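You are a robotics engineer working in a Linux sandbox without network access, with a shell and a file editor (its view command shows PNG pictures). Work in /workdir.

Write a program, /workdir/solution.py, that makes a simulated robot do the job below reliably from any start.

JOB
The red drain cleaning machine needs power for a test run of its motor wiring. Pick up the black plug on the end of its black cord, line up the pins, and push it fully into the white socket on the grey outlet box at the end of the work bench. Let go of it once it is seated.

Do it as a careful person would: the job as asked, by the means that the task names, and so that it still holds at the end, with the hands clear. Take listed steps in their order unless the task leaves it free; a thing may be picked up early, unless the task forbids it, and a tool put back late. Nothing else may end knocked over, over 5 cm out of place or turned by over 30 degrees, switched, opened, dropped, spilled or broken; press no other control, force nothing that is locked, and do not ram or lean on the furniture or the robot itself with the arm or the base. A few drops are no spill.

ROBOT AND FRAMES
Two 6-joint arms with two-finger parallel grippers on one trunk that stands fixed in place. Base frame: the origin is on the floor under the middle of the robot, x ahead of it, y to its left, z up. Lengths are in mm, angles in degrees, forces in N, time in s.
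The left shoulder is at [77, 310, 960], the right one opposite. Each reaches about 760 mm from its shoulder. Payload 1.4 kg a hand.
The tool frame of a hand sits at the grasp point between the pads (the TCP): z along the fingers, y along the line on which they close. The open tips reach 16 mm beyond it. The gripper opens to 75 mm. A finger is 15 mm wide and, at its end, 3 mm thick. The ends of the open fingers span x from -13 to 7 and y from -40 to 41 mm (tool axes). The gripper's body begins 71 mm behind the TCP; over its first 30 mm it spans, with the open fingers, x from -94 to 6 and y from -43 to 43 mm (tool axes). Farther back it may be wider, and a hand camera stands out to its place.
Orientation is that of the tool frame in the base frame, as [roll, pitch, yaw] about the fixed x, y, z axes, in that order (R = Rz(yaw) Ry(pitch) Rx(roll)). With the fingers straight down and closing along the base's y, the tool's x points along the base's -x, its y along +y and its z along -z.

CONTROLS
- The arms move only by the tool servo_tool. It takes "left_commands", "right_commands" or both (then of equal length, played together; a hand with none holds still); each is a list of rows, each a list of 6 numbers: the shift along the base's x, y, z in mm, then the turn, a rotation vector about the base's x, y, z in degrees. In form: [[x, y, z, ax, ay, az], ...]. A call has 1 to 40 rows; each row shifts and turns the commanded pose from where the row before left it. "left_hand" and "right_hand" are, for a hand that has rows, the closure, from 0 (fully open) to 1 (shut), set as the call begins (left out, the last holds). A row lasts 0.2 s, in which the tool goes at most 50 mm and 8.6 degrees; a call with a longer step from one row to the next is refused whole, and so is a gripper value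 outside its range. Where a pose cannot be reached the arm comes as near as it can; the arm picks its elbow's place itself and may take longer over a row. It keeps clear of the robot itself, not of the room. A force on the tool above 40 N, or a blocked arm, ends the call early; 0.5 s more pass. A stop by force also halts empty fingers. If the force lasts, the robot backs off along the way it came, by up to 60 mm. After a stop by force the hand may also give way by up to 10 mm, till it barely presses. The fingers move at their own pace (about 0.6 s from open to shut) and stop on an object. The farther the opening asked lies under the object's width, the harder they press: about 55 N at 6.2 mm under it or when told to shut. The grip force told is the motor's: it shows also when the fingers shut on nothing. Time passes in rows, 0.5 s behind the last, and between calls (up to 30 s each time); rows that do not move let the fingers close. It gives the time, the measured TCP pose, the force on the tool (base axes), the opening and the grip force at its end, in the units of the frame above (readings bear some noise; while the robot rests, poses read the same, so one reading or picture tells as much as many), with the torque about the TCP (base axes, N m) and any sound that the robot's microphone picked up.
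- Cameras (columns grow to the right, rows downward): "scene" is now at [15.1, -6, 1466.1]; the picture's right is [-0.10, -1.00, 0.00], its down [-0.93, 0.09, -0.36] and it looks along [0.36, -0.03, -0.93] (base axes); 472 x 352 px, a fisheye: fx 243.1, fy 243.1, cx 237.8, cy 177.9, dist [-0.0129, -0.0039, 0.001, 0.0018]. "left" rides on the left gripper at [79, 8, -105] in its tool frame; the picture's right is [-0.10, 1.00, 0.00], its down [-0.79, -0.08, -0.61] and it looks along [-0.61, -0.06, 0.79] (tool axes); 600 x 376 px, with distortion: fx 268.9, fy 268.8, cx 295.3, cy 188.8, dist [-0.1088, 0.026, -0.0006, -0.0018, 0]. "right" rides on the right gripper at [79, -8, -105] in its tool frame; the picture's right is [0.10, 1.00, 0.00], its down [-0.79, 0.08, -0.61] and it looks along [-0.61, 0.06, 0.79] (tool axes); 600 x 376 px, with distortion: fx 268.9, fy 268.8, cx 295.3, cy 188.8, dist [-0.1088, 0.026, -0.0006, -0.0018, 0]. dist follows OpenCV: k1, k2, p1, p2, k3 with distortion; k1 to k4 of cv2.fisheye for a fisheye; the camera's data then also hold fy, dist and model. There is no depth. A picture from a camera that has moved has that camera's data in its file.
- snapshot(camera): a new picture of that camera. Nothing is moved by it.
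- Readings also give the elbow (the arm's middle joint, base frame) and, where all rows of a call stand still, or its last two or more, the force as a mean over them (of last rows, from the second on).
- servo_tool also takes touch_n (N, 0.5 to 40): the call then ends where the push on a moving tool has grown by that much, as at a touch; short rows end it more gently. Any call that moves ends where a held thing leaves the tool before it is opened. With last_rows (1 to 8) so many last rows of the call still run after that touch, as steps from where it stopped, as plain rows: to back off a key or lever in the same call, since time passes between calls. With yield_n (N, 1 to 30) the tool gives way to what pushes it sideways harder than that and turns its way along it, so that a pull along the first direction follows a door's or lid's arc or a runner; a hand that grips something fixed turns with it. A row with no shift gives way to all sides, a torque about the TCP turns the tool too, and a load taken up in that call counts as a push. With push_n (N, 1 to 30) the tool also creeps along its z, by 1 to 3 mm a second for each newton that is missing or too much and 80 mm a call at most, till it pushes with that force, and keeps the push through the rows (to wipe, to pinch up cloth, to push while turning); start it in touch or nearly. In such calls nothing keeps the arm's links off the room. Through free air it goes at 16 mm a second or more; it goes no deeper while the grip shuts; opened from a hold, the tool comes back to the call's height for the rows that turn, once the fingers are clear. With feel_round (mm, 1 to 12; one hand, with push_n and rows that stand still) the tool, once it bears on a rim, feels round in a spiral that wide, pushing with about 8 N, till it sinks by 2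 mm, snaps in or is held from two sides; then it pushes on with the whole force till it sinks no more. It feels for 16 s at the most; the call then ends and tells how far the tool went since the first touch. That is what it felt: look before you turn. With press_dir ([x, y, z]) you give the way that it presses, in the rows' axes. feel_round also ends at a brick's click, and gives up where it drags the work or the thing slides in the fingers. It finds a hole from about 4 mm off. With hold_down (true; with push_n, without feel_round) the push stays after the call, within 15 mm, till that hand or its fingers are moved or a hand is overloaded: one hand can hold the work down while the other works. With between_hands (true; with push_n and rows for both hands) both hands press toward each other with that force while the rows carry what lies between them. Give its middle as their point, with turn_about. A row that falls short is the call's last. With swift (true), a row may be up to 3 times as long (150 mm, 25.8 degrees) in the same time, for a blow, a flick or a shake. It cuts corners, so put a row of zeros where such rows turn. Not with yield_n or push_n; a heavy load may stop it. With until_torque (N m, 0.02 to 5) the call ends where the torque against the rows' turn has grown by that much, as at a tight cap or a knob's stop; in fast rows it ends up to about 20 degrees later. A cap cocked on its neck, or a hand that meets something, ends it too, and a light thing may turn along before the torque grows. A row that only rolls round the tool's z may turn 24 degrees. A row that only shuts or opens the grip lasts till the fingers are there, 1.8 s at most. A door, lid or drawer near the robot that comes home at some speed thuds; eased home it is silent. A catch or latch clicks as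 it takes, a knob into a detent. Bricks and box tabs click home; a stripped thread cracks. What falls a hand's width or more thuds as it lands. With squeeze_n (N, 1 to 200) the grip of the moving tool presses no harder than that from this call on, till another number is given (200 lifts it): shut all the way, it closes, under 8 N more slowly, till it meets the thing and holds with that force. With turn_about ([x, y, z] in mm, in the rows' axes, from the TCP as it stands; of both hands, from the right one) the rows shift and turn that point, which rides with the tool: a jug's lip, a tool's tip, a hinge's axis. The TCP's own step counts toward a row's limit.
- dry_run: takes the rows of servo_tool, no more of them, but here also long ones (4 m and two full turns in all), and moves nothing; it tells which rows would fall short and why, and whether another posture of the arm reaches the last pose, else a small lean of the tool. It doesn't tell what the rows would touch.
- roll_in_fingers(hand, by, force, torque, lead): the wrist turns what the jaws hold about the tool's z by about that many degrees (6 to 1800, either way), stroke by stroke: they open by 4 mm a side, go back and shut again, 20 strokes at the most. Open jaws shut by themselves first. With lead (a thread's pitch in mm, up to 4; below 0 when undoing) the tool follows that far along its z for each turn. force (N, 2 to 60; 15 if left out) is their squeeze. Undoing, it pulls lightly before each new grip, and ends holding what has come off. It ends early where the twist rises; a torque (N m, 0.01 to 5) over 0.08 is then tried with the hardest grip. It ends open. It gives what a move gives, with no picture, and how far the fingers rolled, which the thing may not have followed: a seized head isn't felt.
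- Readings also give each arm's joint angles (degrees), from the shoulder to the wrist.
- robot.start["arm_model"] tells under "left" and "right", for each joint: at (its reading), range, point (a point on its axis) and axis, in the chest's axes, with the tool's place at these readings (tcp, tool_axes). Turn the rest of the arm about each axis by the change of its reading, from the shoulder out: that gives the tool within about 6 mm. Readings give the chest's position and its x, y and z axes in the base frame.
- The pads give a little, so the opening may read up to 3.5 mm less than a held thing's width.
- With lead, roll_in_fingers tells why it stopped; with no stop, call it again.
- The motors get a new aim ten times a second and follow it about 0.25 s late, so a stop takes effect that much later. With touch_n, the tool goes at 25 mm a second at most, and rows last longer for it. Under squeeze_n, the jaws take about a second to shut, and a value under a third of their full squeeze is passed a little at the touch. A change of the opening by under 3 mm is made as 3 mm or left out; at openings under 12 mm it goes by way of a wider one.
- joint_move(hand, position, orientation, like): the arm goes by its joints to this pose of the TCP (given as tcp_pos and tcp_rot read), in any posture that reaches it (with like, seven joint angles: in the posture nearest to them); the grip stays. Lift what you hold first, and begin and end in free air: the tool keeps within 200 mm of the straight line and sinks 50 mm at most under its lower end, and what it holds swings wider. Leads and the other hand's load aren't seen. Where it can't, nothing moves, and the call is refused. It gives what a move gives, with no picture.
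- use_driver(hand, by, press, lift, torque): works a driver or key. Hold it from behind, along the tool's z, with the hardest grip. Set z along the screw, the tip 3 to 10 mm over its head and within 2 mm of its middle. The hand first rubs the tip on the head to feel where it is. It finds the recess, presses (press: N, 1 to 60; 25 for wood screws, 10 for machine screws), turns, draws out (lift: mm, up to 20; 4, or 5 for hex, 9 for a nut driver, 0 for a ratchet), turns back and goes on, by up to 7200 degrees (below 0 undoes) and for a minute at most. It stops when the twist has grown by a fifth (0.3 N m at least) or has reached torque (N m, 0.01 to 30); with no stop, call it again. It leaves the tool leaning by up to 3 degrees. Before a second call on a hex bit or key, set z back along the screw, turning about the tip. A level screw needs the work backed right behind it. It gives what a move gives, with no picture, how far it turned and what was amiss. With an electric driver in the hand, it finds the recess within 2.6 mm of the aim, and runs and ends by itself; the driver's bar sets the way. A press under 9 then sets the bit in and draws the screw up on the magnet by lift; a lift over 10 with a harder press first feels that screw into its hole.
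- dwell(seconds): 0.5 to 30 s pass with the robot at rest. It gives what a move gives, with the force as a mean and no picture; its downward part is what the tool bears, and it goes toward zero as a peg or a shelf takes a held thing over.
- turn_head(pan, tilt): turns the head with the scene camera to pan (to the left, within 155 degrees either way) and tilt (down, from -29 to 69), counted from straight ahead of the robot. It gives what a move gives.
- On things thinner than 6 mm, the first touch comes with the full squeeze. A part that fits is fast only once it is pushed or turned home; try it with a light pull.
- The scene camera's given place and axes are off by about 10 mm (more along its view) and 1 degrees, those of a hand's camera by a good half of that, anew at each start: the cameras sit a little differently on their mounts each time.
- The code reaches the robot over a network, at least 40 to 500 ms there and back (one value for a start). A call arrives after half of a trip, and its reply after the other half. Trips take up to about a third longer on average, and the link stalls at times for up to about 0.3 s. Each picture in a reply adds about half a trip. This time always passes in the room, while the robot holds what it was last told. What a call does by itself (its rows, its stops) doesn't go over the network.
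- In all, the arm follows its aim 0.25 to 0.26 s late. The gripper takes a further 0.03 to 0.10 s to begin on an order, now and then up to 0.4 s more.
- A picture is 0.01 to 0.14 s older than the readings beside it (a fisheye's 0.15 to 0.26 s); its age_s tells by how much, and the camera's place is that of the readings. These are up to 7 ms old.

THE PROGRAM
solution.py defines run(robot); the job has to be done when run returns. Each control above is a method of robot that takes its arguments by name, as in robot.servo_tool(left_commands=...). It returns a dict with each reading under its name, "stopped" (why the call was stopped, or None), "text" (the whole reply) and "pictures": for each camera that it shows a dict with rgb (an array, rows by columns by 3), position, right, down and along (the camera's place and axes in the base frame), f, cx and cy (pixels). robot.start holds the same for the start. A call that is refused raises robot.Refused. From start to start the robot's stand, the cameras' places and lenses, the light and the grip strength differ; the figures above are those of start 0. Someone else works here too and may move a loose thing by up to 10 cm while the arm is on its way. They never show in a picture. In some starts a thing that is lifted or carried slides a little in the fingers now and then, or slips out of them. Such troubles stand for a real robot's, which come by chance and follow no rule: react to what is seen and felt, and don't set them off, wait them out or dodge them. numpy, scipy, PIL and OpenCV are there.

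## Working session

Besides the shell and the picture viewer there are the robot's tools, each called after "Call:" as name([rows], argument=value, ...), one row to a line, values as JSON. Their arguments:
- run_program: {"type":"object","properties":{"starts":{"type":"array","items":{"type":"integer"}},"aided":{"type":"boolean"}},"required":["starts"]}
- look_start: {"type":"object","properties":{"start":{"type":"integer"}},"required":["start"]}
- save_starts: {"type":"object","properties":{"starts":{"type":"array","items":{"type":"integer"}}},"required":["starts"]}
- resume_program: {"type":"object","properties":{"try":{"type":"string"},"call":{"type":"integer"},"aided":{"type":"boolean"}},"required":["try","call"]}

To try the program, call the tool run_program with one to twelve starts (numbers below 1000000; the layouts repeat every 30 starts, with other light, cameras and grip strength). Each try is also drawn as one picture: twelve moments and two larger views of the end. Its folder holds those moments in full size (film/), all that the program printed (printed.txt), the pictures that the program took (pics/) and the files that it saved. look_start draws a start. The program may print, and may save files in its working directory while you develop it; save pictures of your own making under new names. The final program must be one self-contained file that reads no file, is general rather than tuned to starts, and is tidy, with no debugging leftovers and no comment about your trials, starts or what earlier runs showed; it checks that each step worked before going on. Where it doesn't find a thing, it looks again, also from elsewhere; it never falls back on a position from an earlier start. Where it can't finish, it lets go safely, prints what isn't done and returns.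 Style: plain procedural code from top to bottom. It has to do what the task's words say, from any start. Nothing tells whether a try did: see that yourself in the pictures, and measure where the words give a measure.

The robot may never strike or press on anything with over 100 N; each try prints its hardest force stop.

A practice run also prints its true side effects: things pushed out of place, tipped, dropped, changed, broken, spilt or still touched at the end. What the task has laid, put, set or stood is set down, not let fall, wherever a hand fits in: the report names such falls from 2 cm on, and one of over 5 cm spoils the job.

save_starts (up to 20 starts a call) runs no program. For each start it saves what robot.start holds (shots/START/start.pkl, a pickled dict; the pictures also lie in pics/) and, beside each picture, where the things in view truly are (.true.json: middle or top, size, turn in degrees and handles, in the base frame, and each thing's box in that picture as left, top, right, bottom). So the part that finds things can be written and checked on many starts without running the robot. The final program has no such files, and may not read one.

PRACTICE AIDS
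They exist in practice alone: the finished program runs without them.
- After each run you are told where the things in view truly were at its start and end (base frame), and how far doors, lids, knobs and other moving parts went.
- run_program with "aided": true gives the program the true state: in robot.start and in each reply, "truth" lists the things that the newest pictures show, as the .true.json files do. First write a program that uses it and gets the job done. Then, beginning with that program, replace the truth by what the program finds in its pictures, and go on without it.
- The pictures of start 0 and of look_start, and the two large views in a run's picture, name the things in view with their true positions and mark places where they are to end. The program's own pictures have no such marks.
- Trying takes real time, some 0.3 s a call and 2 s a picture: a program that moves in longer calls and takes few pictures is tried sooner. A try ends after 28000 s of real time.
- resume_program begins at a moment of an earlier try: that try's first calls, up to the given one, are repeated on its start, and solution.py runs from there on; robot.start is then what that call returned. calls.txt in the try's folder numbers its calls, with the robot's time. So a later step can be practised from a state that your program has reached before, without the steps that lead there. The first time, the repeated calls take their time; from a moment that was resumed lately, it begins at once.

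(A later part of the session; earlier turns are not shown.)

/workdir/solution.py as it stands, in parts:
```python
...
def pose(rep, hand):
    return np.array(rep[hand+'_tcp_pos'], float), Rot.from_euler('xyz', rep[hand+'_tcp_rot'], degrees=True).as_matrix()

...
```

```bash
cd /workdir; cat dev/e6.py dev/e7.py dev/cam.py dev/coll.py dev/vik.py dev/sheet.py
```

```text
def run(robot):
    b = Bot(robot)
    P = np.array(b.truth['machine plug']['centre']); O = np.array(b.truth['bench outlet']['centre'])
    def say(tag): t = b.truth['machine plug']; print('   ', tag, t['centre'], t['yaw'], t['tilt'])
    robot.turn_head(pan=5, tilt=52)
    b.go('left', [400, 330, 980], tilt(-40, 50))
    C = P+[-45, 82, -7]
    R = tilt(48, 41)
    tip = lambda p: p-R@np.array([0, 0, 14.])
    b.go('right', tip(C+[-70, -70, 150]), R, right_hand=0.4); b.snap('right'); b.snap('scene')
    b.go('right', tip(C+[0, 0, 40]), R); b.snap('right')
    b.go('right', tip(C+[0, 0, -20]), R, step=8); b.snap('right')
    b.grip('right', 1.0); b.snap('right'); say('grip')
    p = b.cmd['right'][0]
    b.go('right', p+[-20, -20, 170], R, step=15)
    for q, az, t in (([520, 90, 1020], 40, 50), ([540, 60, 1080], 35, 60), ([540, 60, 1120], 35, 80), ([540, 60, 1140], 35, 100), ([540, 60, 1140], 35, 120)):
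        b.go('right', q, tilt(az, t), step=15); b.snap('left'); b.snap('scene'); say((az, t))
def run(robot):
    b = Bot(robot)
    O = np.array(b.truth['bench outlet']['centre'])
    log = []
    def go(h, p, R, **kw):
        b.go(h, p, R, **kw); log.append((h, np.array(p, float), R, pose(b.rep, h), b.rep[h+'_joint angles'], b.rep[h+'_wrist_force']))
    go('left', [400, 330, 980], tilt(-40, 50))
    go('right', O+[-60, -40, 120], tilt(35, 25)); b.snap('right')
    for p, R in ((O+[30, 10, 40], tilt(45, 10)), (O+[20, -20, 40], tilt(10, 12)), (O+[10, -10, 40], tilt(45, 25)), (O+[-20, -40, 50], tilt(70, 25)), (O+[-50, -70, 50], tilt(60, 35)), (O+[-50, -70, 30], tilt(55, 50))):
        go('right', p, R); b.snap('right')
    go('right', O+[-90, -130, 90], tilt(50, 35))
    R = tilt(-45, 55)
    for h in (140, 90, 60, 40):
        go('left', O+[0, 0, h], R); b.snap('left'); b.snap('right')
    p = O+[0, 0, 70]
    for ax in (np.array([0, 0, 1.]), unit([1, -1, 0]), unit([1, 1, 0])):
        for s in (0, 3, 6, 9, 12, 15, 18, 21, 18, 15, 12, 9, 6, 3, 0, -3, 0):
            go('left', p+ax*s, R)
    rng = np.random.default_rng(0)
    for k in range(30):
        go('left', p+rng.normal(0, 6, 3), rotv(rng.normal(0, 1.5, 3))@R)
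    robot.dwell(seconds=3)
    print(pose(b.rep, 'left')[0], robot.dwell(seconds=3)['left_tcp_pos'])
    pickle.dump(log, open('log.pkl', 'wb'))
import json
def load_pic(path):
    d = json.load(open(path.replace('.png', '.json')))
    for k in ('position', 'right', 'down', 'along', 'dist'): d[k] = np.array(d[k], float)
    d['rgb'] = cv2.imread(path)[:, :, ::-1].copy()
    return d
def cam_R(pic):
    return Rot.from_matrix(np.column_stack([pic['right'], pic['down'], pic['along']])).as_matrix()
def proj_c(pic, X):
    X = np.asarray(X, float)
    x, y = X[..., 0]/X[..., 2], X[..., 1]/X[..., 2]
    k = pic['dist']; r2 = x*x+y*y
    if pic['model'] == 'fisheye':
        r = np.sqrt(r2)+1e-12; t = np.arctan2(np.hypot(X[..., 0], X[..., 1]), X[..., 2])
        s = t*(1+k[0]*t**2+k[1]*t**4+k[2]*t**6+k[3]*t**8)/r*np.sign(X[..., 2])
        xd, yd = x*s, y*s
    else:
        s = 1+k[0]*r2+k[1]*r2**2+k[4]*r2**3
        xd = x*s+2*k[2]*x*y+k[3]*(r2+2*x*x); yd = y*s+k[2]*(r2+2*y*y)+2*k[3]*x*y
    return np.stack([pic['f']*xd+pic['cx'], pic['fy']*yd+pic['cy']], -1)
def proj(pic, P):
    return proj_c(pic, (np.asarray(P, float)-pic['position'])@cam_R(pic))
def rays_c(pic, uv):
    uv = np.asarray(uv, np.float64).reshape(-1, 1, 2)
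    K = np.array([[pic['f'], 0, pic['cx']], [0, pic['fy'], pic['cy']], [0, 0, 1]])
    if pic['model'] == 'fisheye': n = cv2.fisheye.undistortPoints(uv, K, pic['dist'])
    else: n = cv2.undistortPointsIter(uv, K, pic['dist'], None, None, (3, 30, 1e-7))
    n = n.reshape(-1, 2); v = np.column_stack([n, np.ones(len(n))])
    return v/np.linalg.norm(v, axis=1, keepdims=True)
def rays(pic, uv):
    return rays_c(pic, uv)@cam_R(pic).T
from scipy.spatial import cKDTree
def hand_points(w, s=3.):
    P = []
    for z in np.arange(-55, 16.1, s):
        t = (16-z)/71
        for x in np.linspace(-6-72*t, 6+4*t, int(12+76*t)//int(s)+2):
            th = 3+14*t+20*t**3
            for y in np.linspace(0, th, int(th//s)+2):
                P += [(x, w/2+y, z), (x, -w/2-y, z)]
    yb = max(52, w/2+45)
    P += [(x, y, z) for x in np.arange(-94, 9, 6.) for y in np.linspace(-yb, yb, 20) for z in (-55, -65, -75, -85)]
    P += [(-44+29*np.cos(a), 29*np.sin(a), z) for a in np.linspace(0, 6.28, 24) for z in np.arange(-200, -85, 8.)]
    P += [(x, y, z) for x in (-94, -80) for y in (-22, 0, 22) for z in (-90, -100, -110)]
    P += [(x, 0, -120) for x in np.arange(-15, 79, 6.)]
    P += [(87+x, y, -114+z) for x in (-14, 0, 14) for y in (-20, 0, 20) for z in (-14, 0, 14)]
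    return np.array(P)
# plug frame: X = A (a-face), Y = G (ground), Z = pins ; A = G x Z
PA, PG, PZ = np.eye(3)
def grip_R(n, th, sx):
    th = np.radians(th)
    return frame(np.cos(th)*PZ+np.sin(th)*n, sx*(np.sin(th)*PZ-np.cos(th)*n))
def left_rel(d, al, th, sx, depth=6):
    n = np.cos(np.radians(al))*PG-np.sin(np.radians(al))*PA
    R = grip_R(n, th, sx); return -d*PZ-(16-depth)*R[:, 2], R
def right_rel(kind, th):
    R = grip_R(-PA if kind == 'a' else -PG, th, -1 if kind == 'c-' else 1)
    return -4*PZ-4*R[:, 2], R
def vik(hand, p, R):
    """vectorised: p (N,3), R (N,3,3) -> q (N,6), margin (N,), E, J5, W"""
    s = SIDE[hand]
    x, z = R[..., 0], R[..., 2]
    W = p - 44.*x - 166.3*z
    b = np.array([60., -300.*s, 960.])
    phi = np.arctan2(W[:, 1]-b[1], W[:, 0]-b[0])
    u = np.stack([np.cos(phi), np.sin(phi), 0*phi], -1); n = np.stack([-u[:, 1], u[:, 0], 0*phi], -1)
    dot = lambda a, b: (a*b).sum(-1)
    zn = dot(z, n)
    l = z-zn[:, None]*n; l /= np.linalg.norm(l, axis=1, keepdims=True)+1e-12
    q6 = 90 - s*np.degrees(np.arcsin(np.clip(zn, -1, 1)))
    x0 = np.cross(n, l)
    q7 = s*np.degrees(np.arctan2(dot(np.cross(x0, x), z), dot(x0, x)))
    J5 = W-74*l
    r, h = dot(J5-b, u)-20, J5[:, 2]-b[2]
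    d = np.hypot(r, h); L1, L2 = 264., np.hypot(245, 60); off = np.degrees(np.arctan2(60, 245))
    e = np.arccos(np.clip((d*d-L1*L1-L2*L2)/(2*L1*L2), -1, 1))
    q2 = np.degrees(np.arctan2(r, h)-np.arctan2(L2*np.sin(e), L1+L2*np.cos(e)))
    q4 = np.degrees(e)+off
    q5 = (np.degrees(np.arctan2(dot(l, u), l[:, 2]))-q2-q4+180) % 360-180
    q = np.stack([s*np.degrees(phi), q2, q4, q5, q6, q7], -1)
    m = np.minimum(np.minimum((q-LIM[:, 0]).min(1), (LIM[:, 1]-q).min(1)), (L1+L2-d)*0.5)
    E = b+u*(20+L1*np.sin(np.radians(q2)))[:, None]+np.outer(L1*np.cos(np.radians(q2)), [0, 0, 1])
    return q, m, E, J5, W
import sys,cv2,numpy as np,glob
# usage: sheet.py out cols scale files...
out,cols,sc=sys.argv[1],int(sys.argv[2]),float(sys.argv[3])
ims=[]
for f in sys.argv[4:]:
    im=cv2.imread(f); c=np.zeros((376,600,3),np.uint8)
    if im.shape[0]>376 or im.shape[1]>600: im=cv2.resize(im,None,fx=min(376/im.shape[0],600/im.shape[1]),fy=min(376/im.shape[0],600/im.shape[1]))
    c[:im.shape[0],:im.shape[1]]=im
    c=cv2.resize(c,None,fx=sc,fy=sc,interpolation=cv2.INTER_CUBIC)
    cv2.putText(c,'/'.join(f.split('/')[-3::2]),(4,16),0,0.5,(0,255,255),1)
    ims.append(c)
while len(ims)%cols: ims.append(np.zeros_like(ims[0]))
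cv2.imwrite(out,np.vstack([np.hstack(ims[i:i+cols]) for i in range(0,len(ims),cols)]))
```

View /workdir/start0/pics/000_scene.png

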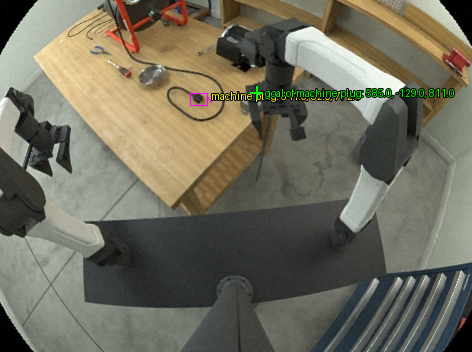

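```bash
cd /workdir; ls runs/010_start1 runs/010_start1/pics runs/011_start2 runs/011_start2/pics pics; cat runs/010_start1/printed.txt; cat shots/1/pics/*scene.true.json | head -120
```

```text
pics:
a.png
scenes0.png
scenes1.png
scenes2.png

runs/010_start1:
calls.txt
film
film.png
pics
printed.txt
solution.py

runs/010_start1/pics:
000_left.json
000_left.png
000_right.json
000_right.png
000_scene.json
000_scene.png
005_right.json
005_right.png
006_scene.json
006_scene.png
008_right.json
008_right.png
010_right.json
010_right.png
013_right.json
013_right.png
017_left.json
017_left.png
018_scene.json
018_scene.png
020_left.json
020_left.png
021_scene.json
021_scene.png
023_left.json
023_left.png
024_scene.json
024_scene.png
026_left.json
026_left.png
027_scene.json
027_scene.png
029_left.json
029_left.png
030_scene.json
030_scene.png

runs/011_start2:
calls.txt
film
film.png
log.pkl
pics
printed.txt
solution.py

runs/011_start2/pics:
000_left.json
000_left.png
000_right.json
000_right.png
000_scene.json
000_scene.png
004_right.json
004_right.png
006_right.json
006_right.png
008_right.json
008_right.png
011_right.json
011_right.png
013_right.json
013_right.png
016_right.json
016_right.png
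018_right.json
018_right.png
022_left.json
022_left.png
023_right.json
023_right.png
025_left.json
025_left.png
026_right.json
026_right.png
028_left.json
028_left.png
029_right.json
029_right.png
032_left.json
032_left.png
033_right.json
033_right.png
GO left [400. 330. 980.] margin 47 err [-1.2  0.3  2.1] [0.3 0.1 0.4] None [0.0, -0.1, 0.1] 75.0
GO right [414. 122. 926.] margin 37 err [-1.2 -4.6 -1.2] [-0.1  0.4 -0.4] None [-3.4, -4.3, -1.5] 45.0
GO right [484. 192. 816.] margin 3 err [0.3 0.7 5.9] [ 0.5 -0.2 -0.1] None [-5.3, -7.5, 0.8] 45.0
GO right [484. 192. 756.] margin 6 err [ 1.5  2.9 24.6] [ 0.8 -0.4 -0.1] None [3.8, 5.1, 6.8] 44.9
GRIP right 8.2 55.2 [1.5, 0.9, 5.6] None
    grip [535.0, 118.0, 772.0] 135.0 90
GO right [464. 172. 926.] margin 4 err [ -0.5  -5.5 -20.4] [-1.8  1.5 -0.1] None [0.4, 0.0, -3.6] 8.2
GO right [ 520.   90. 1020.] margin 11 err [ -2.7  -0.3 -18.6] [-1.6  2.  -0. ] None [-1.3, -0.3, -3.8] 8.2
    (40, 50) [541.0, 86.0, 864.0] -151.0 56
GO right [ 540.   60. 1080.] margin 17 err [ -4.2   2.  -23.7] [-2.4  2.8  0.5] None [2.5, 2.9, -1.9] 8.2
    (35, 60) [564.0, 70.0, 926.0] -149.0 52
GO right [ 540.   60. 1120.] margin 44 err [ -2.5   1.4 -25.7] [-2.2  3.4  0.2] None [4.6, 4.9, 0.0] 8.2
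    (35, 80) [583.0, 86.0, 985.0] -147.0 41
GO right [ 540.   60. 1140.] margin 49 err [  0.4   2.7 -23. ] [-2.1  3.3  0.2] None [3.0, 2.1, -0.6] 8.2
    (35, 100) [597.0, 99.0, 1034.0] -144.0 31
GO right [ 540.   60. 1140.] margin 13 err [  3.    3.  -16.2] [-2.3  3.1  0.1] None [-0.1, 0.3, -0.1] 8.2
    (35, 120) [602.0, 108.0, 1068.0] -139.0 19
{"time_s": 0.0, "things": [{"name": "machine plug", "centre": [535.0, 117.0, 772.0], "size": [30.0, 24.0, 52.0], "yaw": 135.0, "tilt": 90, "foot_top_z": [760.0, 784.0], "box": [180, 248, 195, 261]}, {"name": "bench outlet", "centre": [479.0, -94.0, 806.0], "size": [33.0, 27.0, 5.0], "yaw": -135.0, "tilt": 0, "foot_top_z": [803.0, 808.0]}, {"name": "outlet test button", "centre": [499.0, -114.0, 808.0], "handles": [[499.0, -114.0, 810.0]], "moves": "slides", "axis": [0.0, 0.0, -1.0], "now": -0.0, "shut_open": [0.0, 2.0]}, {"name": "outlet reset button", "centre": [510.0, -125.0, 808.0], "handles": [[510.0, -125.0, 810.0]], "moves": "slides", "axis": [0.0, 0.0, -1.0], "now": -0.0, "shut_open": [0.0, 2.0]}, {"name": "new motor box cover", "centre": [695.0, -17.0, 862.0], "size": [119.0, 80.0, 7.0], "yaw": -135.0, "tilt": 78, "foot_top_z": [822.0, 902.0], "box": [206, 187, 222, 208]}]}
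```

```bash
cd /workdir; python3 dev/sheet.py pics/a.png 3 1 runs/010_start1/pics/{005_right,008_right,013_right,017_left,020_left,023_left,018_scene,024_scene,026_left}.png; python3 dev/sheet.py pics/b.png 3 1 runs/011_start2/pics/{004_right,008_right,013_right,018_right,022_left,028_left,029_right,032_left,033_right}.png
```

```text
(no output)
```

View /workdir/pics/a.png

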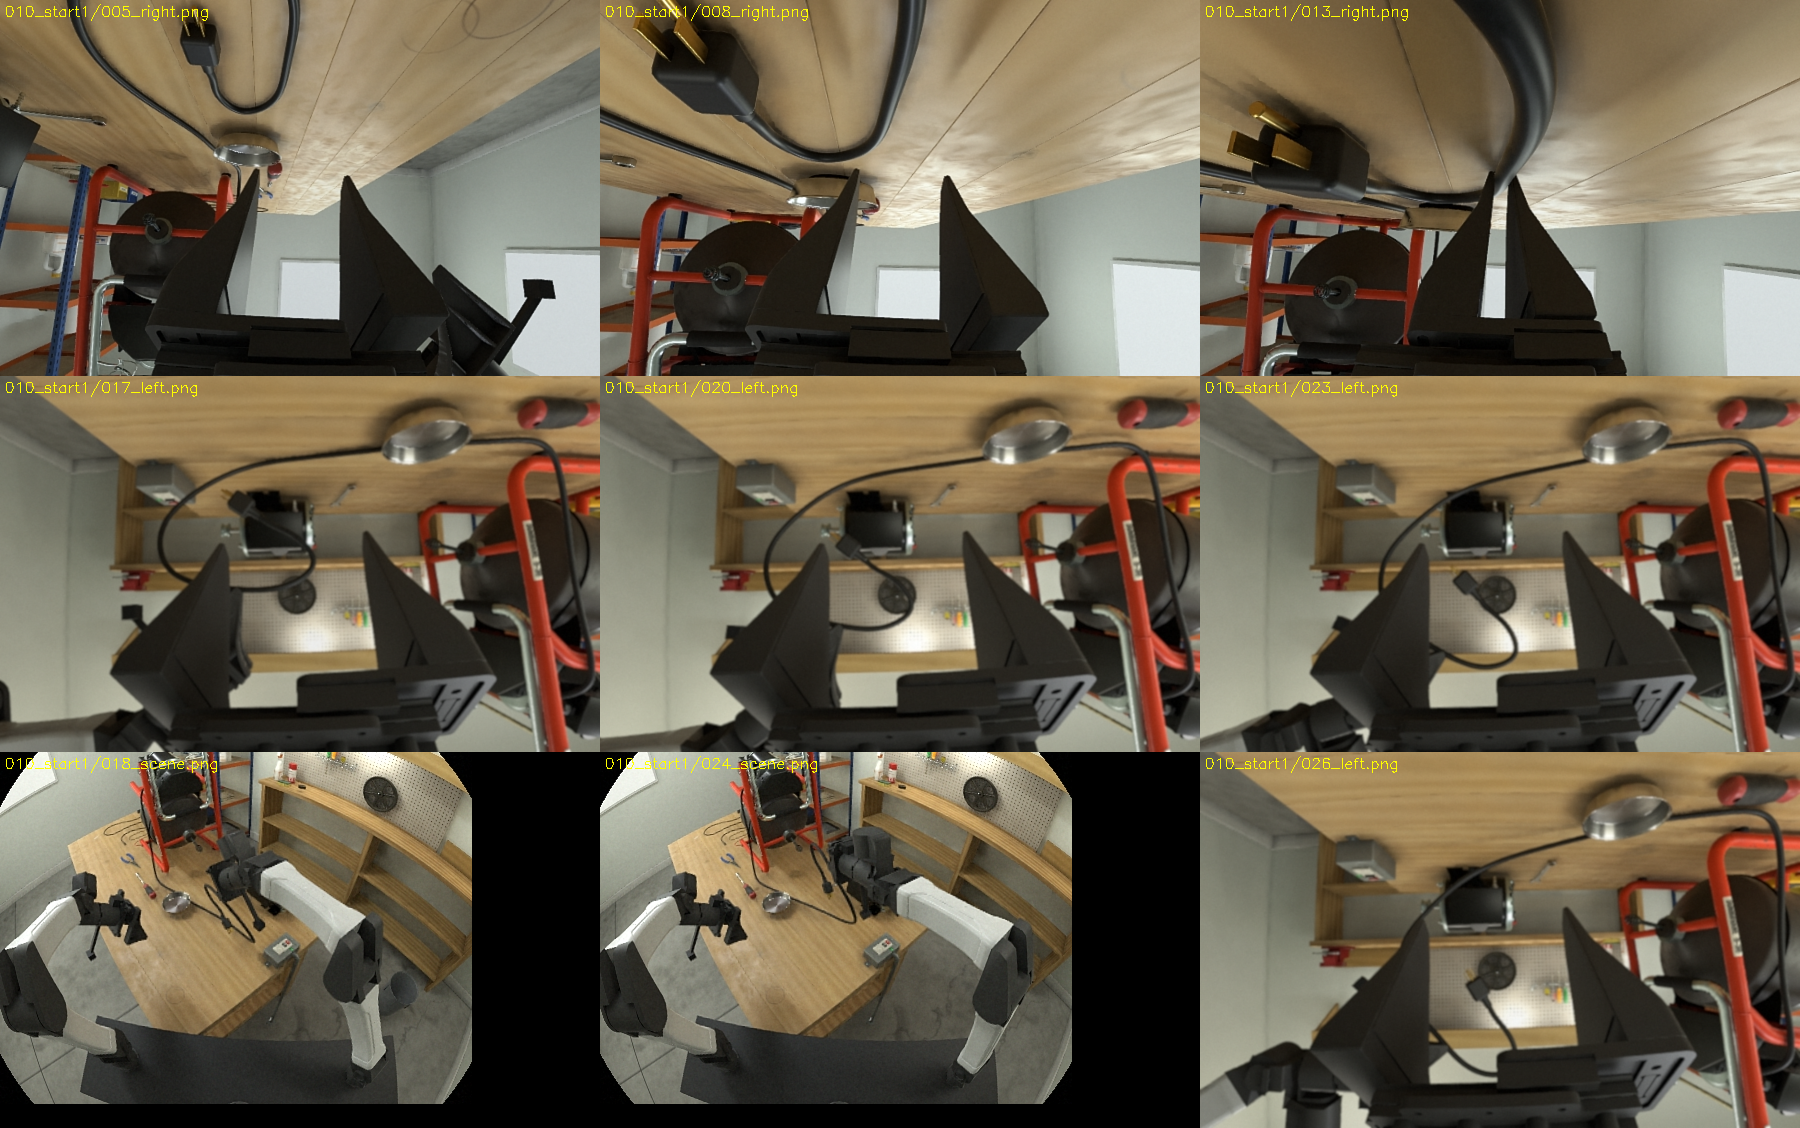

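View /workdir/pics/b.png

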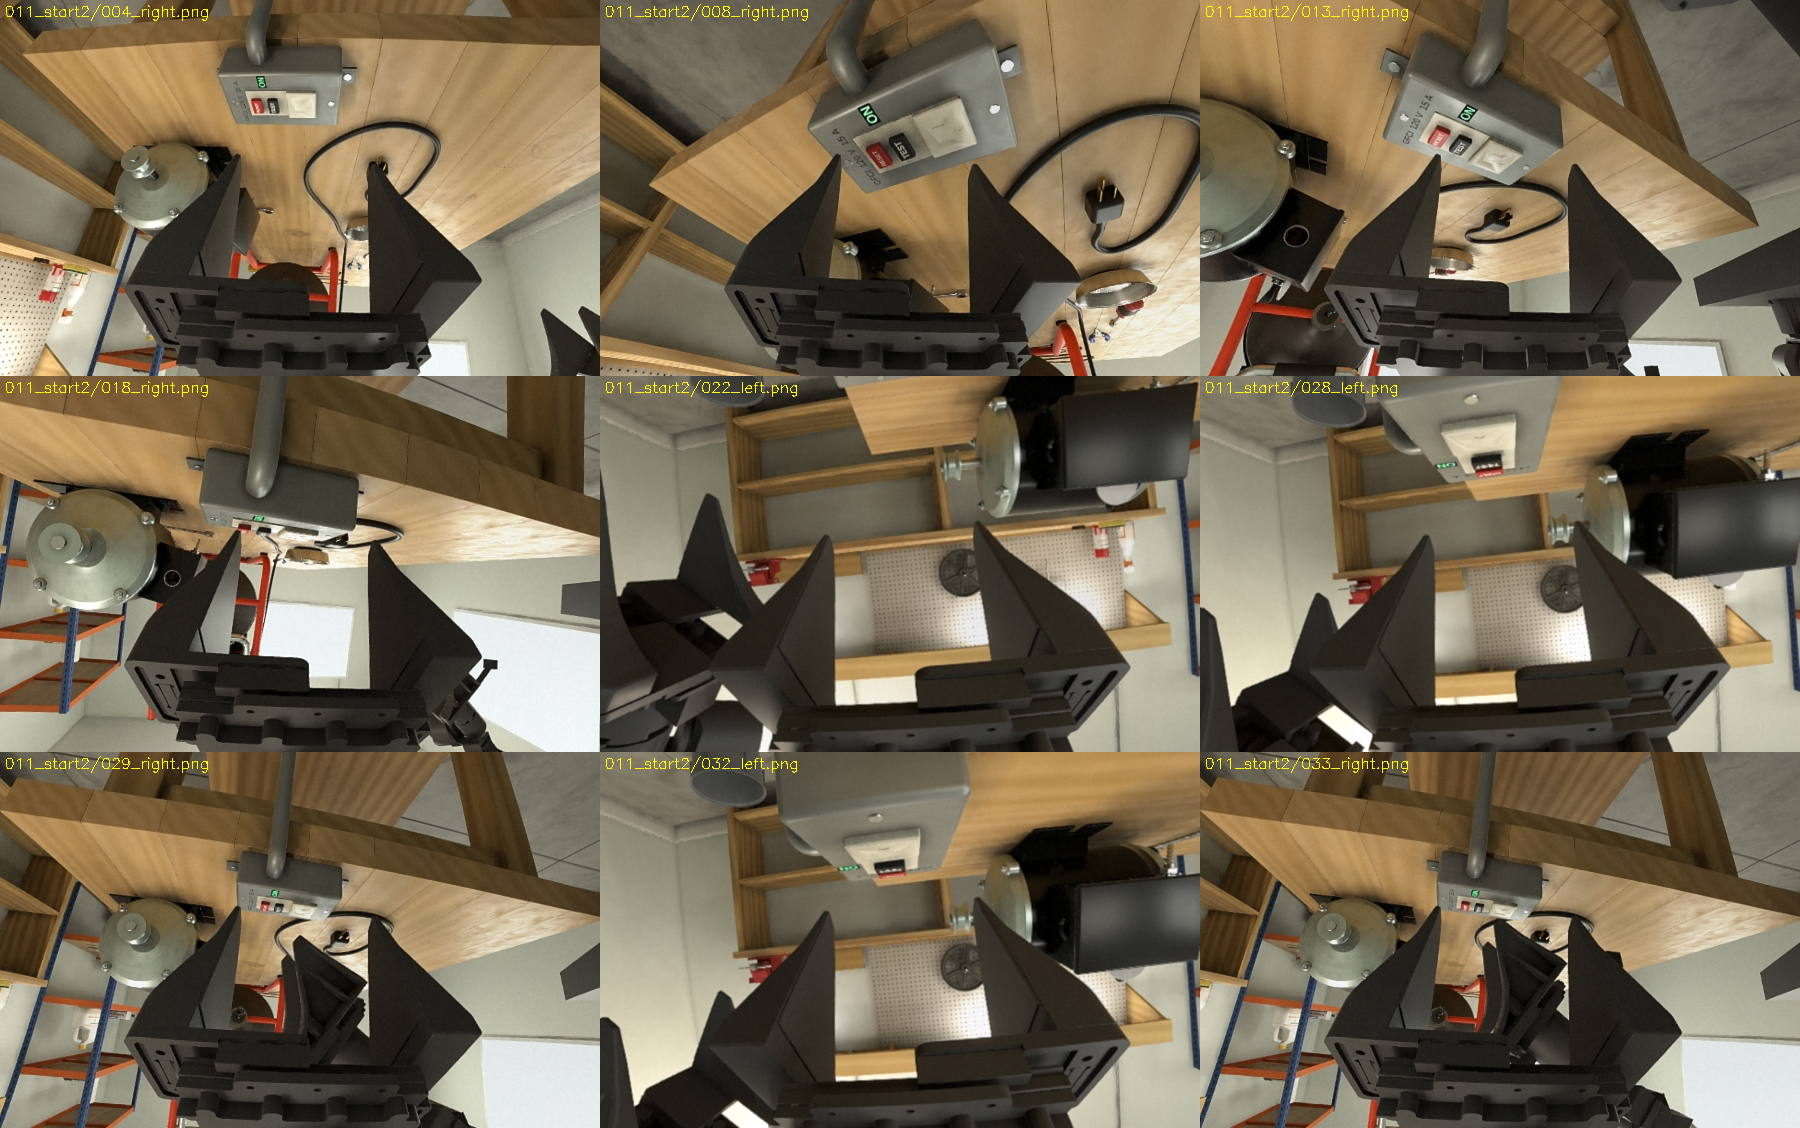

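```bash
mkdir -p /workdir/src; cd /workdir; cat > src/a_head.py <<'EOF'
"""Plug the drain cleaner's cord into the bench outlet.

The right hand lifts the cord so that the plug hangs free, the left hand takes the
plug from its ground side, lines it up with the socket by its camera and pushes it home.
"""
import cv2
import numpy as np
from scipy import ndimage
from scipy.spatial.transform import Rotation

HANDS = ('left', 'right')
UP = np.array([0., 0., 1.])


# ---------------------------------------------------------------- geometry
# A pose is a pair (position in mm, rotation matrix).

def unit(v):
    v = np.asarray(v, float)
    return v / np.linalg.norm(v, axis=-1, keepdims=True)


def heading(azimuth):
    return np.array([np.cos(np.radians(azimuth)), np.sin(np.radians(azimuth)), 0.])


def azimuth_of(v):
    return np.degrees(np.arctan2(v[1], v[0]))


def turned(vector):
    return Rotation.from_rotvec(np.asarray(vector, float), degrees=True).as_matrix()


def turn_of(R):
    return Rotation.from_matrix(R).as_rotvec(degrees=True)


def frame(z, x):
    z = unit(z)
    x = unit(x - z * np.dot(x, z))
    return np.column_stack([x, np.cross(z, x), z])


def leaning(azimuth, lean):
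    """Tool axes with the fingers leaning from straight down toward an azimuth."""
    s, c = np.sin(np.radians(lean)), np.cos(np.radians(lean))
    return frame(s * heading(azimuth) - c * UP, -c * heading(azimuth) - s * UP)


def chain(a, b):
    return a[0] + a[1] @ b[0], a[1] @ b[1]


def inverse(a):
    return -a[1].T @ a[0], a[1].T


def shifted(a, shift):
    return a[0] + shift, a[1]


def placed(a, points):
    return np.asarray(points, float) @ a[1].T + a[0]


def apart(a, b):
    """Distance (mm) and angle (degrees) between two poses."""
    return np.linalg.norm(a[0] - b[0]), np.linalg.norm(turn_of(a[1] @ b[1].T))


EOF
cat > src/b_arm.py <<'EOF'
# ---------------------------------------------------------------- the arms

JOINT_RANGE = np.array([[-148, 173], [-88, 118], [2, 175], [-88, 88], [2, 178], [-118, 118]], float)
JOINT_PLAY = np.array([0.22, 0.93, 0.52, 0.5, 0.35, 0.4])    # degrees that friction holds a joint back
SIDE = {'left': -1., 'right': 1.}
UPPER_ARM, FOREARM, FOREARM_BEND = 264., np.hypot(245, 60), np.degrees(np.arctan2(60, 245))


def shoulder(hand):
    return np.array([60., -300. * SIDE[hand], 960.])


def joints_for(hand, pose):
    """Joint angles for a tool pose, and their margin to the nearest limit (below 0: out of reach)."""
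    side, x, z = SIDE[hand], pose[1][:, 0], pose[1][:, 2]
    wrist = pose[0] - 44. * x - 166.3 * z - shoulder(hand)
    swing = azimuth_of(wrist)
    ahead, across = heading(swing), heading(swing + 90)
    link = unit(z - (z @ across) * across)
    x0 = np.cross(across, link)
    r, h = (wrist - 74 * link) @ ahead - 20, (wrist - 74 * link)[2]
    span = np.hypot(r, h)
    bend = np.arccos(np.clip((span ** 2 - UPPER_ARM ** 2 - FOREARM ** 2) / (2 * UPPER_ARM * FOREARM), -1, 1))
    lift = np.degrees(np.arctan2(r, h) - np.arctan2(FOREARM * np.sin(bend), UPPER_ARM + FOREARM * np.cos(bend)))
    elbow = np.degrees(bend) + FOREARM_BEND
    pitch = (np.degrees(np.arctan2(link @ ahead, link[2])) - lift - elbow + 180) % 360 - 180
    yaw = 90 - side * np.degrees(np.arcsin(np.clip(z @ across, -1, 1)))
    roll = side * np.degrees(np.arctan2(np.cross(x0, x) @ z, x0 @ x))
    q = np.array([side * swing, lift, elbow, pitch, yaw, roll])
    return q, min((q - JOINT_RANGE[:, 0]).min(), (JOINT_RANGE[:, 1] - q).min(), (UPPER_ARM + FOREARM - span) / 2)


def margin(hand, pose):
    return joints_for(hand, pose)[1]


def pose_for(hand, q):
    side = SIDE[hand]
    ahead, across = heading(side * q[0]), heading(side * q[0] + 90)
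    angles = np.radians([q[1], q[1] + q[2], q[1] + q[2] - 90, q[1] + q[2] + q[3]])
    links = np.outer(np.sin(angles), ahead) + np.outer(np.cos(angles), UP)
    wrist = shoulder(hand) + 20 * ahead + np.array([UPPER_ARM, 245, 60, 74]) @ links
    x0 = np.cross(across, links[3])
    z = turned(x0 * side * (q[4] - 90)) @ links[3]
    x = turned(z * side * q[5]) @ x0
    return wrist + 44 * x + 166.3 * z, frame(z, x)


def tool_pose(state, hand):
    reading = state['reading']
    return (np.array(reading[hand + '_tcp_pos'], float),
            Rotation.from_euler('xyz', reading[hand + '_tcp_rot'], degrees=True).as_matrix())


def opening(state, hand):
    return state['reading'][hand + '_opening']


def between(hand, a, b, count):
    """Poses from a to b: on a straight line if the arm can follow one, else by its joints."""
    parts = np.arange(1, count + 1) / count
    turn = turn_of(b[1] @ a[1].T)
    line = [(a[0] + t * (b[0] - a[0]), turned(t * turn) @ a[1]) for t in parts]
    if all(margin(hand, pose) > 0.5 for pose in line[:-1]):
        return line
    qa, qb = joints_for(hand, a)[0], joints_for(hand, b)[0]
    return [pose_for(hand, qa + t * (qb - qa)) for t in parts[:-1]] + [b]


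def rows_along(start, path):
    return [[*map(float, b[0] - a[0]), *map(float, turn_of(b[1] @ a[1].T))] for a, b in zip([start] + path, path)]


def follow(state, paths, **options):
    """Leads the hands' aims along their paths, a pose a row. True if nothing stopped them."""
    rows = {hand + '_commands': rows_along(state['aim'][hand], path) for hand, path in paths.items()}
    state['reading'] = state['robot'].servo_tool(**rows, **options)
    for hand, path in paths.items():
        q = [joints_for(hand, pose)[0] for pose in [state['aim'][hand]] + path]
        for change in np.diff(q, axis=0):
            state['play'][hand] = np.clip(state['play'][hand] + change / JOINT_PLAY, -1, 1)
        state['aim'][hand] = tool_pose(state, hand) if state['reading']['stopped'] else path[-1]
    return not state['reading']['stopped']


def move(state, step=35., rest=1, widths=None, **goals):
    """Moves one or both hands to their goals at `step` mm a row, setting the given openings."""
    options = {hand + '_hand': float(np.clip(1 - width / 75, 0, 1)) for hand, width in (widths or {}).items()}
    count = 1
    while True:
        paths = {hand: between(hand, state['aim'][hand], goal, count) for hand, goal in goals.items()}
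        rows = np.array([rows_along(state['aim'][hand], path) for hand, path in paths.items()])
        excess = max(np.linalg.norm(rows[..., :3], axis=-1).max() / step,
                     np.linalg.norm(rows[..., 3:], axis=-1).max() / min(8., step / 3))
        if excess <= 1 or count > 150:
            break
        count = max(count + 1, int(count * excess))
    paths = {hand: path + [path[-1]] * rest for hand, path in paths.items()}
    return all(follow(state, {hand: path[i:i + 40] for hand, path in paths.items()}, **options)
               for i in range(0, count + rest, 40))


def set_opening(state, hand, width):
    move(state, rest=4, widths={hand: width}, **{hand: state['aim'][hand]})
    return opening(state, hand)


def steer(state, hand, goal, within=0.5, tries=4, step=20.):
    """Brings the measured tool pose to the goal, making up for each joint's friction and load."""
    wanted = joints_for(hand, goal)[0]
    for _ in range(tries):
        distance, angle = apart(tool_pose(state, hand), goal)
        if distance < within and angle < within:
            break
        missing = wanted - joints_for(hand, tool_pose(state, hand))[0]
        missing[np.abs(missing) < 0.03] = 0
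        slack = np.where(missing == 0, 0, np.sign(missing) - state['play'][hand]) * JOINT_PLAY
        aim = pose_for(hand, joints_for(hand, state['aim'][hand])[0] + missing + slack)
        if margin(hand, aim) < 0 or not move(state, step=step, **{hand: aim}):
            return False
    return True


def begin(robot):
    state = {'robot': robot, 'reading': robot.start, 'play': {hand: np.zeros(6) for hand in HANDS}}
    state['aim'] = {hand: tool_pose(state, hand) for hand in HANDS}
    return state


EOF
cat > dev/aid.py <<'EOF'
import pickle
TRUTH = {}
def note(rep):
    for t in rep.get('truth', []) or []: TRUTH[t['name']] = t
def snap(state, c):
    rep = state['robot'].snapshot(camera=c); note(rep); return rep['pictures'][c]
def show(state, tag, hand, goal=None):
    r = state['reading']; p = tool_pose(state, hand); goal = goal or state['aim'][hand]
    print(tag, hand, np.round(p[0], 1), 'err', np.round(p[0]-goal[0], 1), np.round(turn_of(p[1]@goal[1].T), 1), 'm', round(margin(hand, goal)), r['stopped'], 'F', r[hand+'_wrist_force'], 'o', r[hand+'_opening'])
def tplug():
    t = TRUTH['machine plug']; a = heading(t['yaw']); s, c = np.sin(np.radians(t['tilt'])), np.cos(np.radians(t['tilt']))
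    Z = s*a-c*UP; R = frame(Z, c*a+s*UP)
    return np.array(t['centre'], float)+5*Z, R
def sayplug(tag):
    t = TRUTH['machine plug']; print('    plug', tag, t['centre'], t['yaw'], t['tilt'])
def grip_in_plug(theta, back=20., side=0.):
    s, c = np.sin(np.radians(theta)), np.cos(np.radians(theta))
    return np.array([0, side, -back]), frame([0, -s, c], np.array([0, c, s]))
EOF
cat > dev/e8.py <<'EOF'
def run(robot):
    st = begin(robot); note(robot.start)
    robot.turn_head(pan=5, tilt=52); snap(st, 'scene')
    P = np.array(TRUTH['machine plug']['centre']); O = np.array(TRUTH['bench outlet']['centre'])
    C = P+[-58, 66, -7]
    R = leaning(52, 40)
    tip = lambda p: (p-R@np.array([0, 0, 14.]), R)
    move(st, left=(np.array([400, 330, 980.]), leaning(-40, 50)), right=tip(C+[-70, -70, 150]), widths={'right': 45})
    move(st, right=tip(C+[0, 0, 40])); show(st, 'over', 'right')
    move(st, step=8, right=tip(C+[0, 0, -20])); show(st, 'down', 'right')
    print('grip', set_opening(st, 'right', 0))
    move(st, step=15, right=shifted(st['aim']['right'], [-20, -20, 170]))
    move(st, step=15, right=(np.array([520, 60, 1080.]), leaning(40, 70)))
    move(st, step=15, rest=5, right=(np.array([500, 20, 1110.]), leaning(45, 95))); show(st, 'hang', 'right')
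    snap(st, 'left'); snap(st, 'scene'); sayplug('hang')
    for d in (120, 60, 30, 0):
        g = chain(tplug(), grip_in_plug(55))
        g = shifted(g, -d*g[1][:, 2])
        print('margin', margin('left', g))
        move(st, step=20, left=g, widths={'left': 60}); steer(st, 'left', g); show(st, d, 'left', g)
        snap(st, 'left'); sayplug(d)
    snap(st, 'right'); snap(st, 'scene')
    print('grip', set_opening(st, 'left', 0)); show(st, 'gripped', 'left', g)
    snap(st, 'left'); snap(st, 'scene'); sayplug('gripped')
EOF
python3 - <<'EOF'
exec(open('src/a_head.py').read()+open('src/b_arm.py').read())
rng=np.random.default_rng(0)
for h in HANDS:
  for k in range(3):
    q=np.array([20,30,90,10,80,10.])+rng.normal(0,15,6)
    print(np.abs(joints_for(h,pose_for(h,q))[0]-q).max())
EOF
cat src/a_head.py src/b_arm.py dev/aid.py dev/e8.py > solution.py
```

```text
1.4210854715202004e-14
1.4210854715202004e-14
5.684341886080802e-14
4.263256414560601e-14
5.684341886080802e-14
4.973799150320701e-14
```

Call:
run_program(starts=[1], aided=true)

```text
start 1: the program ran to its end; ended at 48 s after 40 calls; force stops 0; side effects: mains plug is still touched; mains cord is still touched; picture: runs/012_start1/film.png
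truly, at the start (base frame, mm): machine plug middle [535.0, 117.0, 772.0], turned 135.0 degrees; bench outlet middle [479.0, -94.0, 806.0], turned -135.0 degrees; outlet test button middle [499.0, -114.0, 808.0], slid to -0.0 (shut 0.0, open 2.0); outlet reset button middle [510.0, -125.0, 808.0], slid to -0.0 (shut 0.0, open 2.0); new motor box cover middle [695.0, -17.0, 862.0], turned -135.0 degrees
truly, at the end (base frame, mm): machine plug middle [544.0, 63.0, 988.0], turned -158.0 degrees; bench outlet middle [479.0, -94.0, 806.0], turned -135.0 degrees; new motor box cover middle [695.0, -17.0, 862.0], turned -135.0 degrees; new motor direction switch middle [724.0, -38.0, 909.0], turned to -0.0 degrees (shut -24.0, open 24.0); machine cord middle [718.0, 235.0, 942.0]; new motor hose barb middle [730.0, 8.0, 801.0], turned to -0.0 degrees (shut 0.0, open 3.0); new motor reset button middle [827.0, -22.0, 885.0], slid to -0.0 (shut 0.0, open 3.0); new motor middle [758.0, -86.0, 838.0], turned -135.0 degrees; new motor pulley middle [679.0, -191.0, 835.0], turned to 0.0 degrees (shut 0.0, open 360.0); steel parts dish middle [686.0, 311.0, 777.0], turned -135.0 degrees; spanner middle [866.0, 46.0, 764.0], turned -51.0 degrees
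truly, parts that move: outlet test button slides from 0 (shut) to 2 (open) mm: -0 at the start, -0 to -0 on the way, -0 at the end; outlet reset button slides from 0 (shut) to 2 (open) mm: -0 at the start, -0 to -0 on the way, -0 at the end; new motor pulley turns from 0 (shut) to 360 (open) degrees: 0 at the start, 0 to 0 on the way, 0 at the end; new motor hose barb turns from 0 (shut) to 3 (open) degrees: -0 at the start, -0 to -0 on the way, -0 at the end; new motor reset button slides from 0 (shut) to 3 (open) mm: -0 at the start, -0 to -0 on the way, -0 at the end; new motor direction switch turns from -24 (shut) to 24 (open) degrees: -0 at the start, -0 to -0 on the way, -0 at the end
over right [472.  176.4 820.9] err [0.5 0.5 5.2] [ 0.4 -0.1 -0.3] m 12 None F [-5.9, -6.4, 0.7] o 45.0
down right [473.9 178.8 779.9] err [ 2.4  2.9 24.2] [ 0.8 -0.5 -0.2] m 14 None F [-2.1, -1.5, 6.7] o 44.9
grip 8.0
hang right [ 500.5   21.2 1082.3] err [  0.5   1.2 -27.7] [-2.7  4.  -0.1] m 49 None F [4.2, 2.6, -0.4] o 8.0
    plug hang [558.0, 69.0, 1004.0] -138.0 35
margin 16.760508986801938
120 left [ 528.2  175.2 1075.4] err [0.2 1.  2.7] [ 0.  -0.4  0. ] m 17 None F [1.5, 0.2, 1.6] o 60.0
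    plug 120 [557.0, 69.0, 1004.0] -137.0 35
margin 23.33550408777512
60 left [ 544.7  123.1 1044.6] err [ 0.5 -1.2  0.1] [-0.1 -0.1 -0.2] m 23 None F [2.2, 0.7, 2.0] o 60.0
    plug 60 [557.0, 69.0, 1004.0] -138.0 35
margin 21.501374531263792
30 left [ 552.1  101.1 1025.9] err [-2.2  1.5 -4.5] [-0.1  1.5  0.3] m 22 None F [0.5, -1.1, 1.4] o 60.0
    plug 30 [556.0, 64.0, 1001.0] -142.0 37
margin 14.228926504986958
0 left [ 562.1   67.2 1013.8] err [-1.  -2.4  0.8] [-0.1  0.1 -0.1] m 14 None F [1.0, 0.6, 1.6] o 60.0
    plug 0 [546.0, 60.0, 999.0] -160.0 40
grip 10.7
gripped left [ 556.6   58.9 1010.7] err [ -6.5 -10.7  -2.3] [-0.4  0.8 -1.5] m 14 None F [0.7, -1.8, 1.4] o 10.7
    plug gripped [544.0, 63.0, 988.0] -158.0 43
```

```bash
cd /workdir; ls runs/012_start1/pics/*.png; python3 dev/sheet.py pics/a.png 3 1 $(ls runs/012_start1/pics/*.png | tail -n +5 | head -9)
```

```text
runs/012_start1/pics/000_left.png
runs/012_start1/pics/000_right.png
runs/012_start1/pics/000_scene.png
runs/012_start1/pics/002_scene.png
runs/012_start1/pics/013_left.png
runs/012_start1/pics/014_scene.png
runs/012_start1/pics/021_left.png
runs/012_start1/pics/028_left.png
runs/012_start1/pics/035_left.png
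runs/012_start1/pics/042_left.png
runs/012_start1/pics/043_right.png
runs/012_start1/pics/044_scene.png
runs/012_start1/pics/046_left.png
runs/012_start1/pics/047_scene.png
```

View /workdir/pics/a.png

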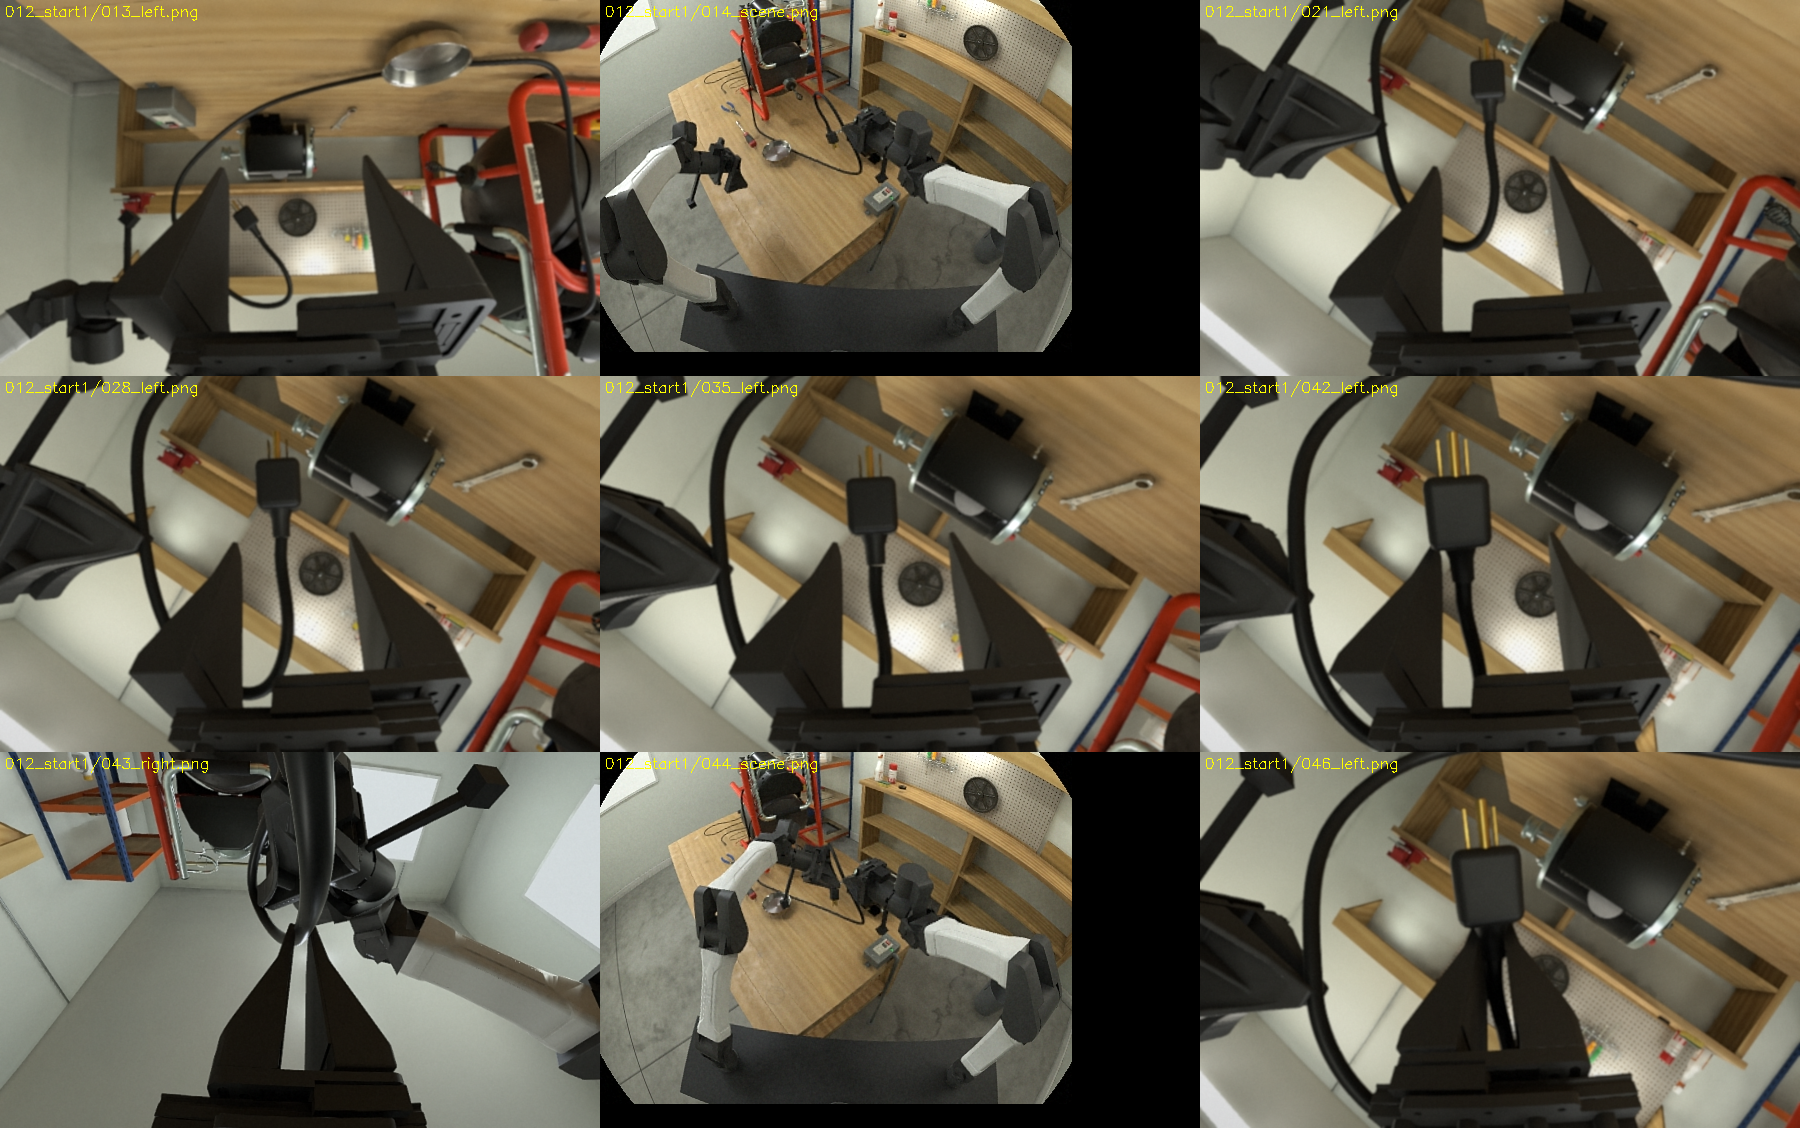

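```bash
cd /workdir; cat > dev/crop.py <<'EOF'
import sys,cv2,numpy as np
# usage: crop.py out cols scale size file:cx:cy ...
out,cols,sc,sz=sys.argv[1],int(sys.argv[2]),float(sys.argv[3]),int(sys.argv[4])
ims=[]
for a in sys.argv[5:]:
    f,cx,cy=a.split(':'); im=cv2.imread(f); im=cv2.copyMakeBorder(im,sz,sz,sz,sz,0); x,y=int(cx)+sz//2,int(cy)+sz//2
    c=cv2.resize(im[y:y+sz,x:x+sz],None,fx=sc,fy=sc,interpolation=cv2.INTER_CUBIC)
    c=(255*(c/255.)**0.7).astype(np.uint8)
    cv2.putText(c,'/'.join(f.split('/')[-3::2])+' %d,%d'%(int(cx)-sz//2,int(cy)-sz//2),(4,16),0,0.5,(0,255,255),1); ims.append(c)
while len(ims)%cols: ims.append(np.zeros_like(ims[0]))
cv2.imwrite(out,np.vstack([np.hstack(ims[i:i+cols]) for i in range(0,len(ims),cols)]))
EOF
python3 dev/crop.py pics/a.png 3 3.2 180 runs/010_start1/pics/008_right.png:110:80 runs/010_start1/pics/013_right.png:100:150 runs/012_start1/pics/042_left.png:260:135 runs/012_start1/pics/035_left.png:270:130 runs/011_start2/pics/008_right.png:330:130 runs/011_start2/pics/032_left.png:280:90
```

```text
(no output)
```

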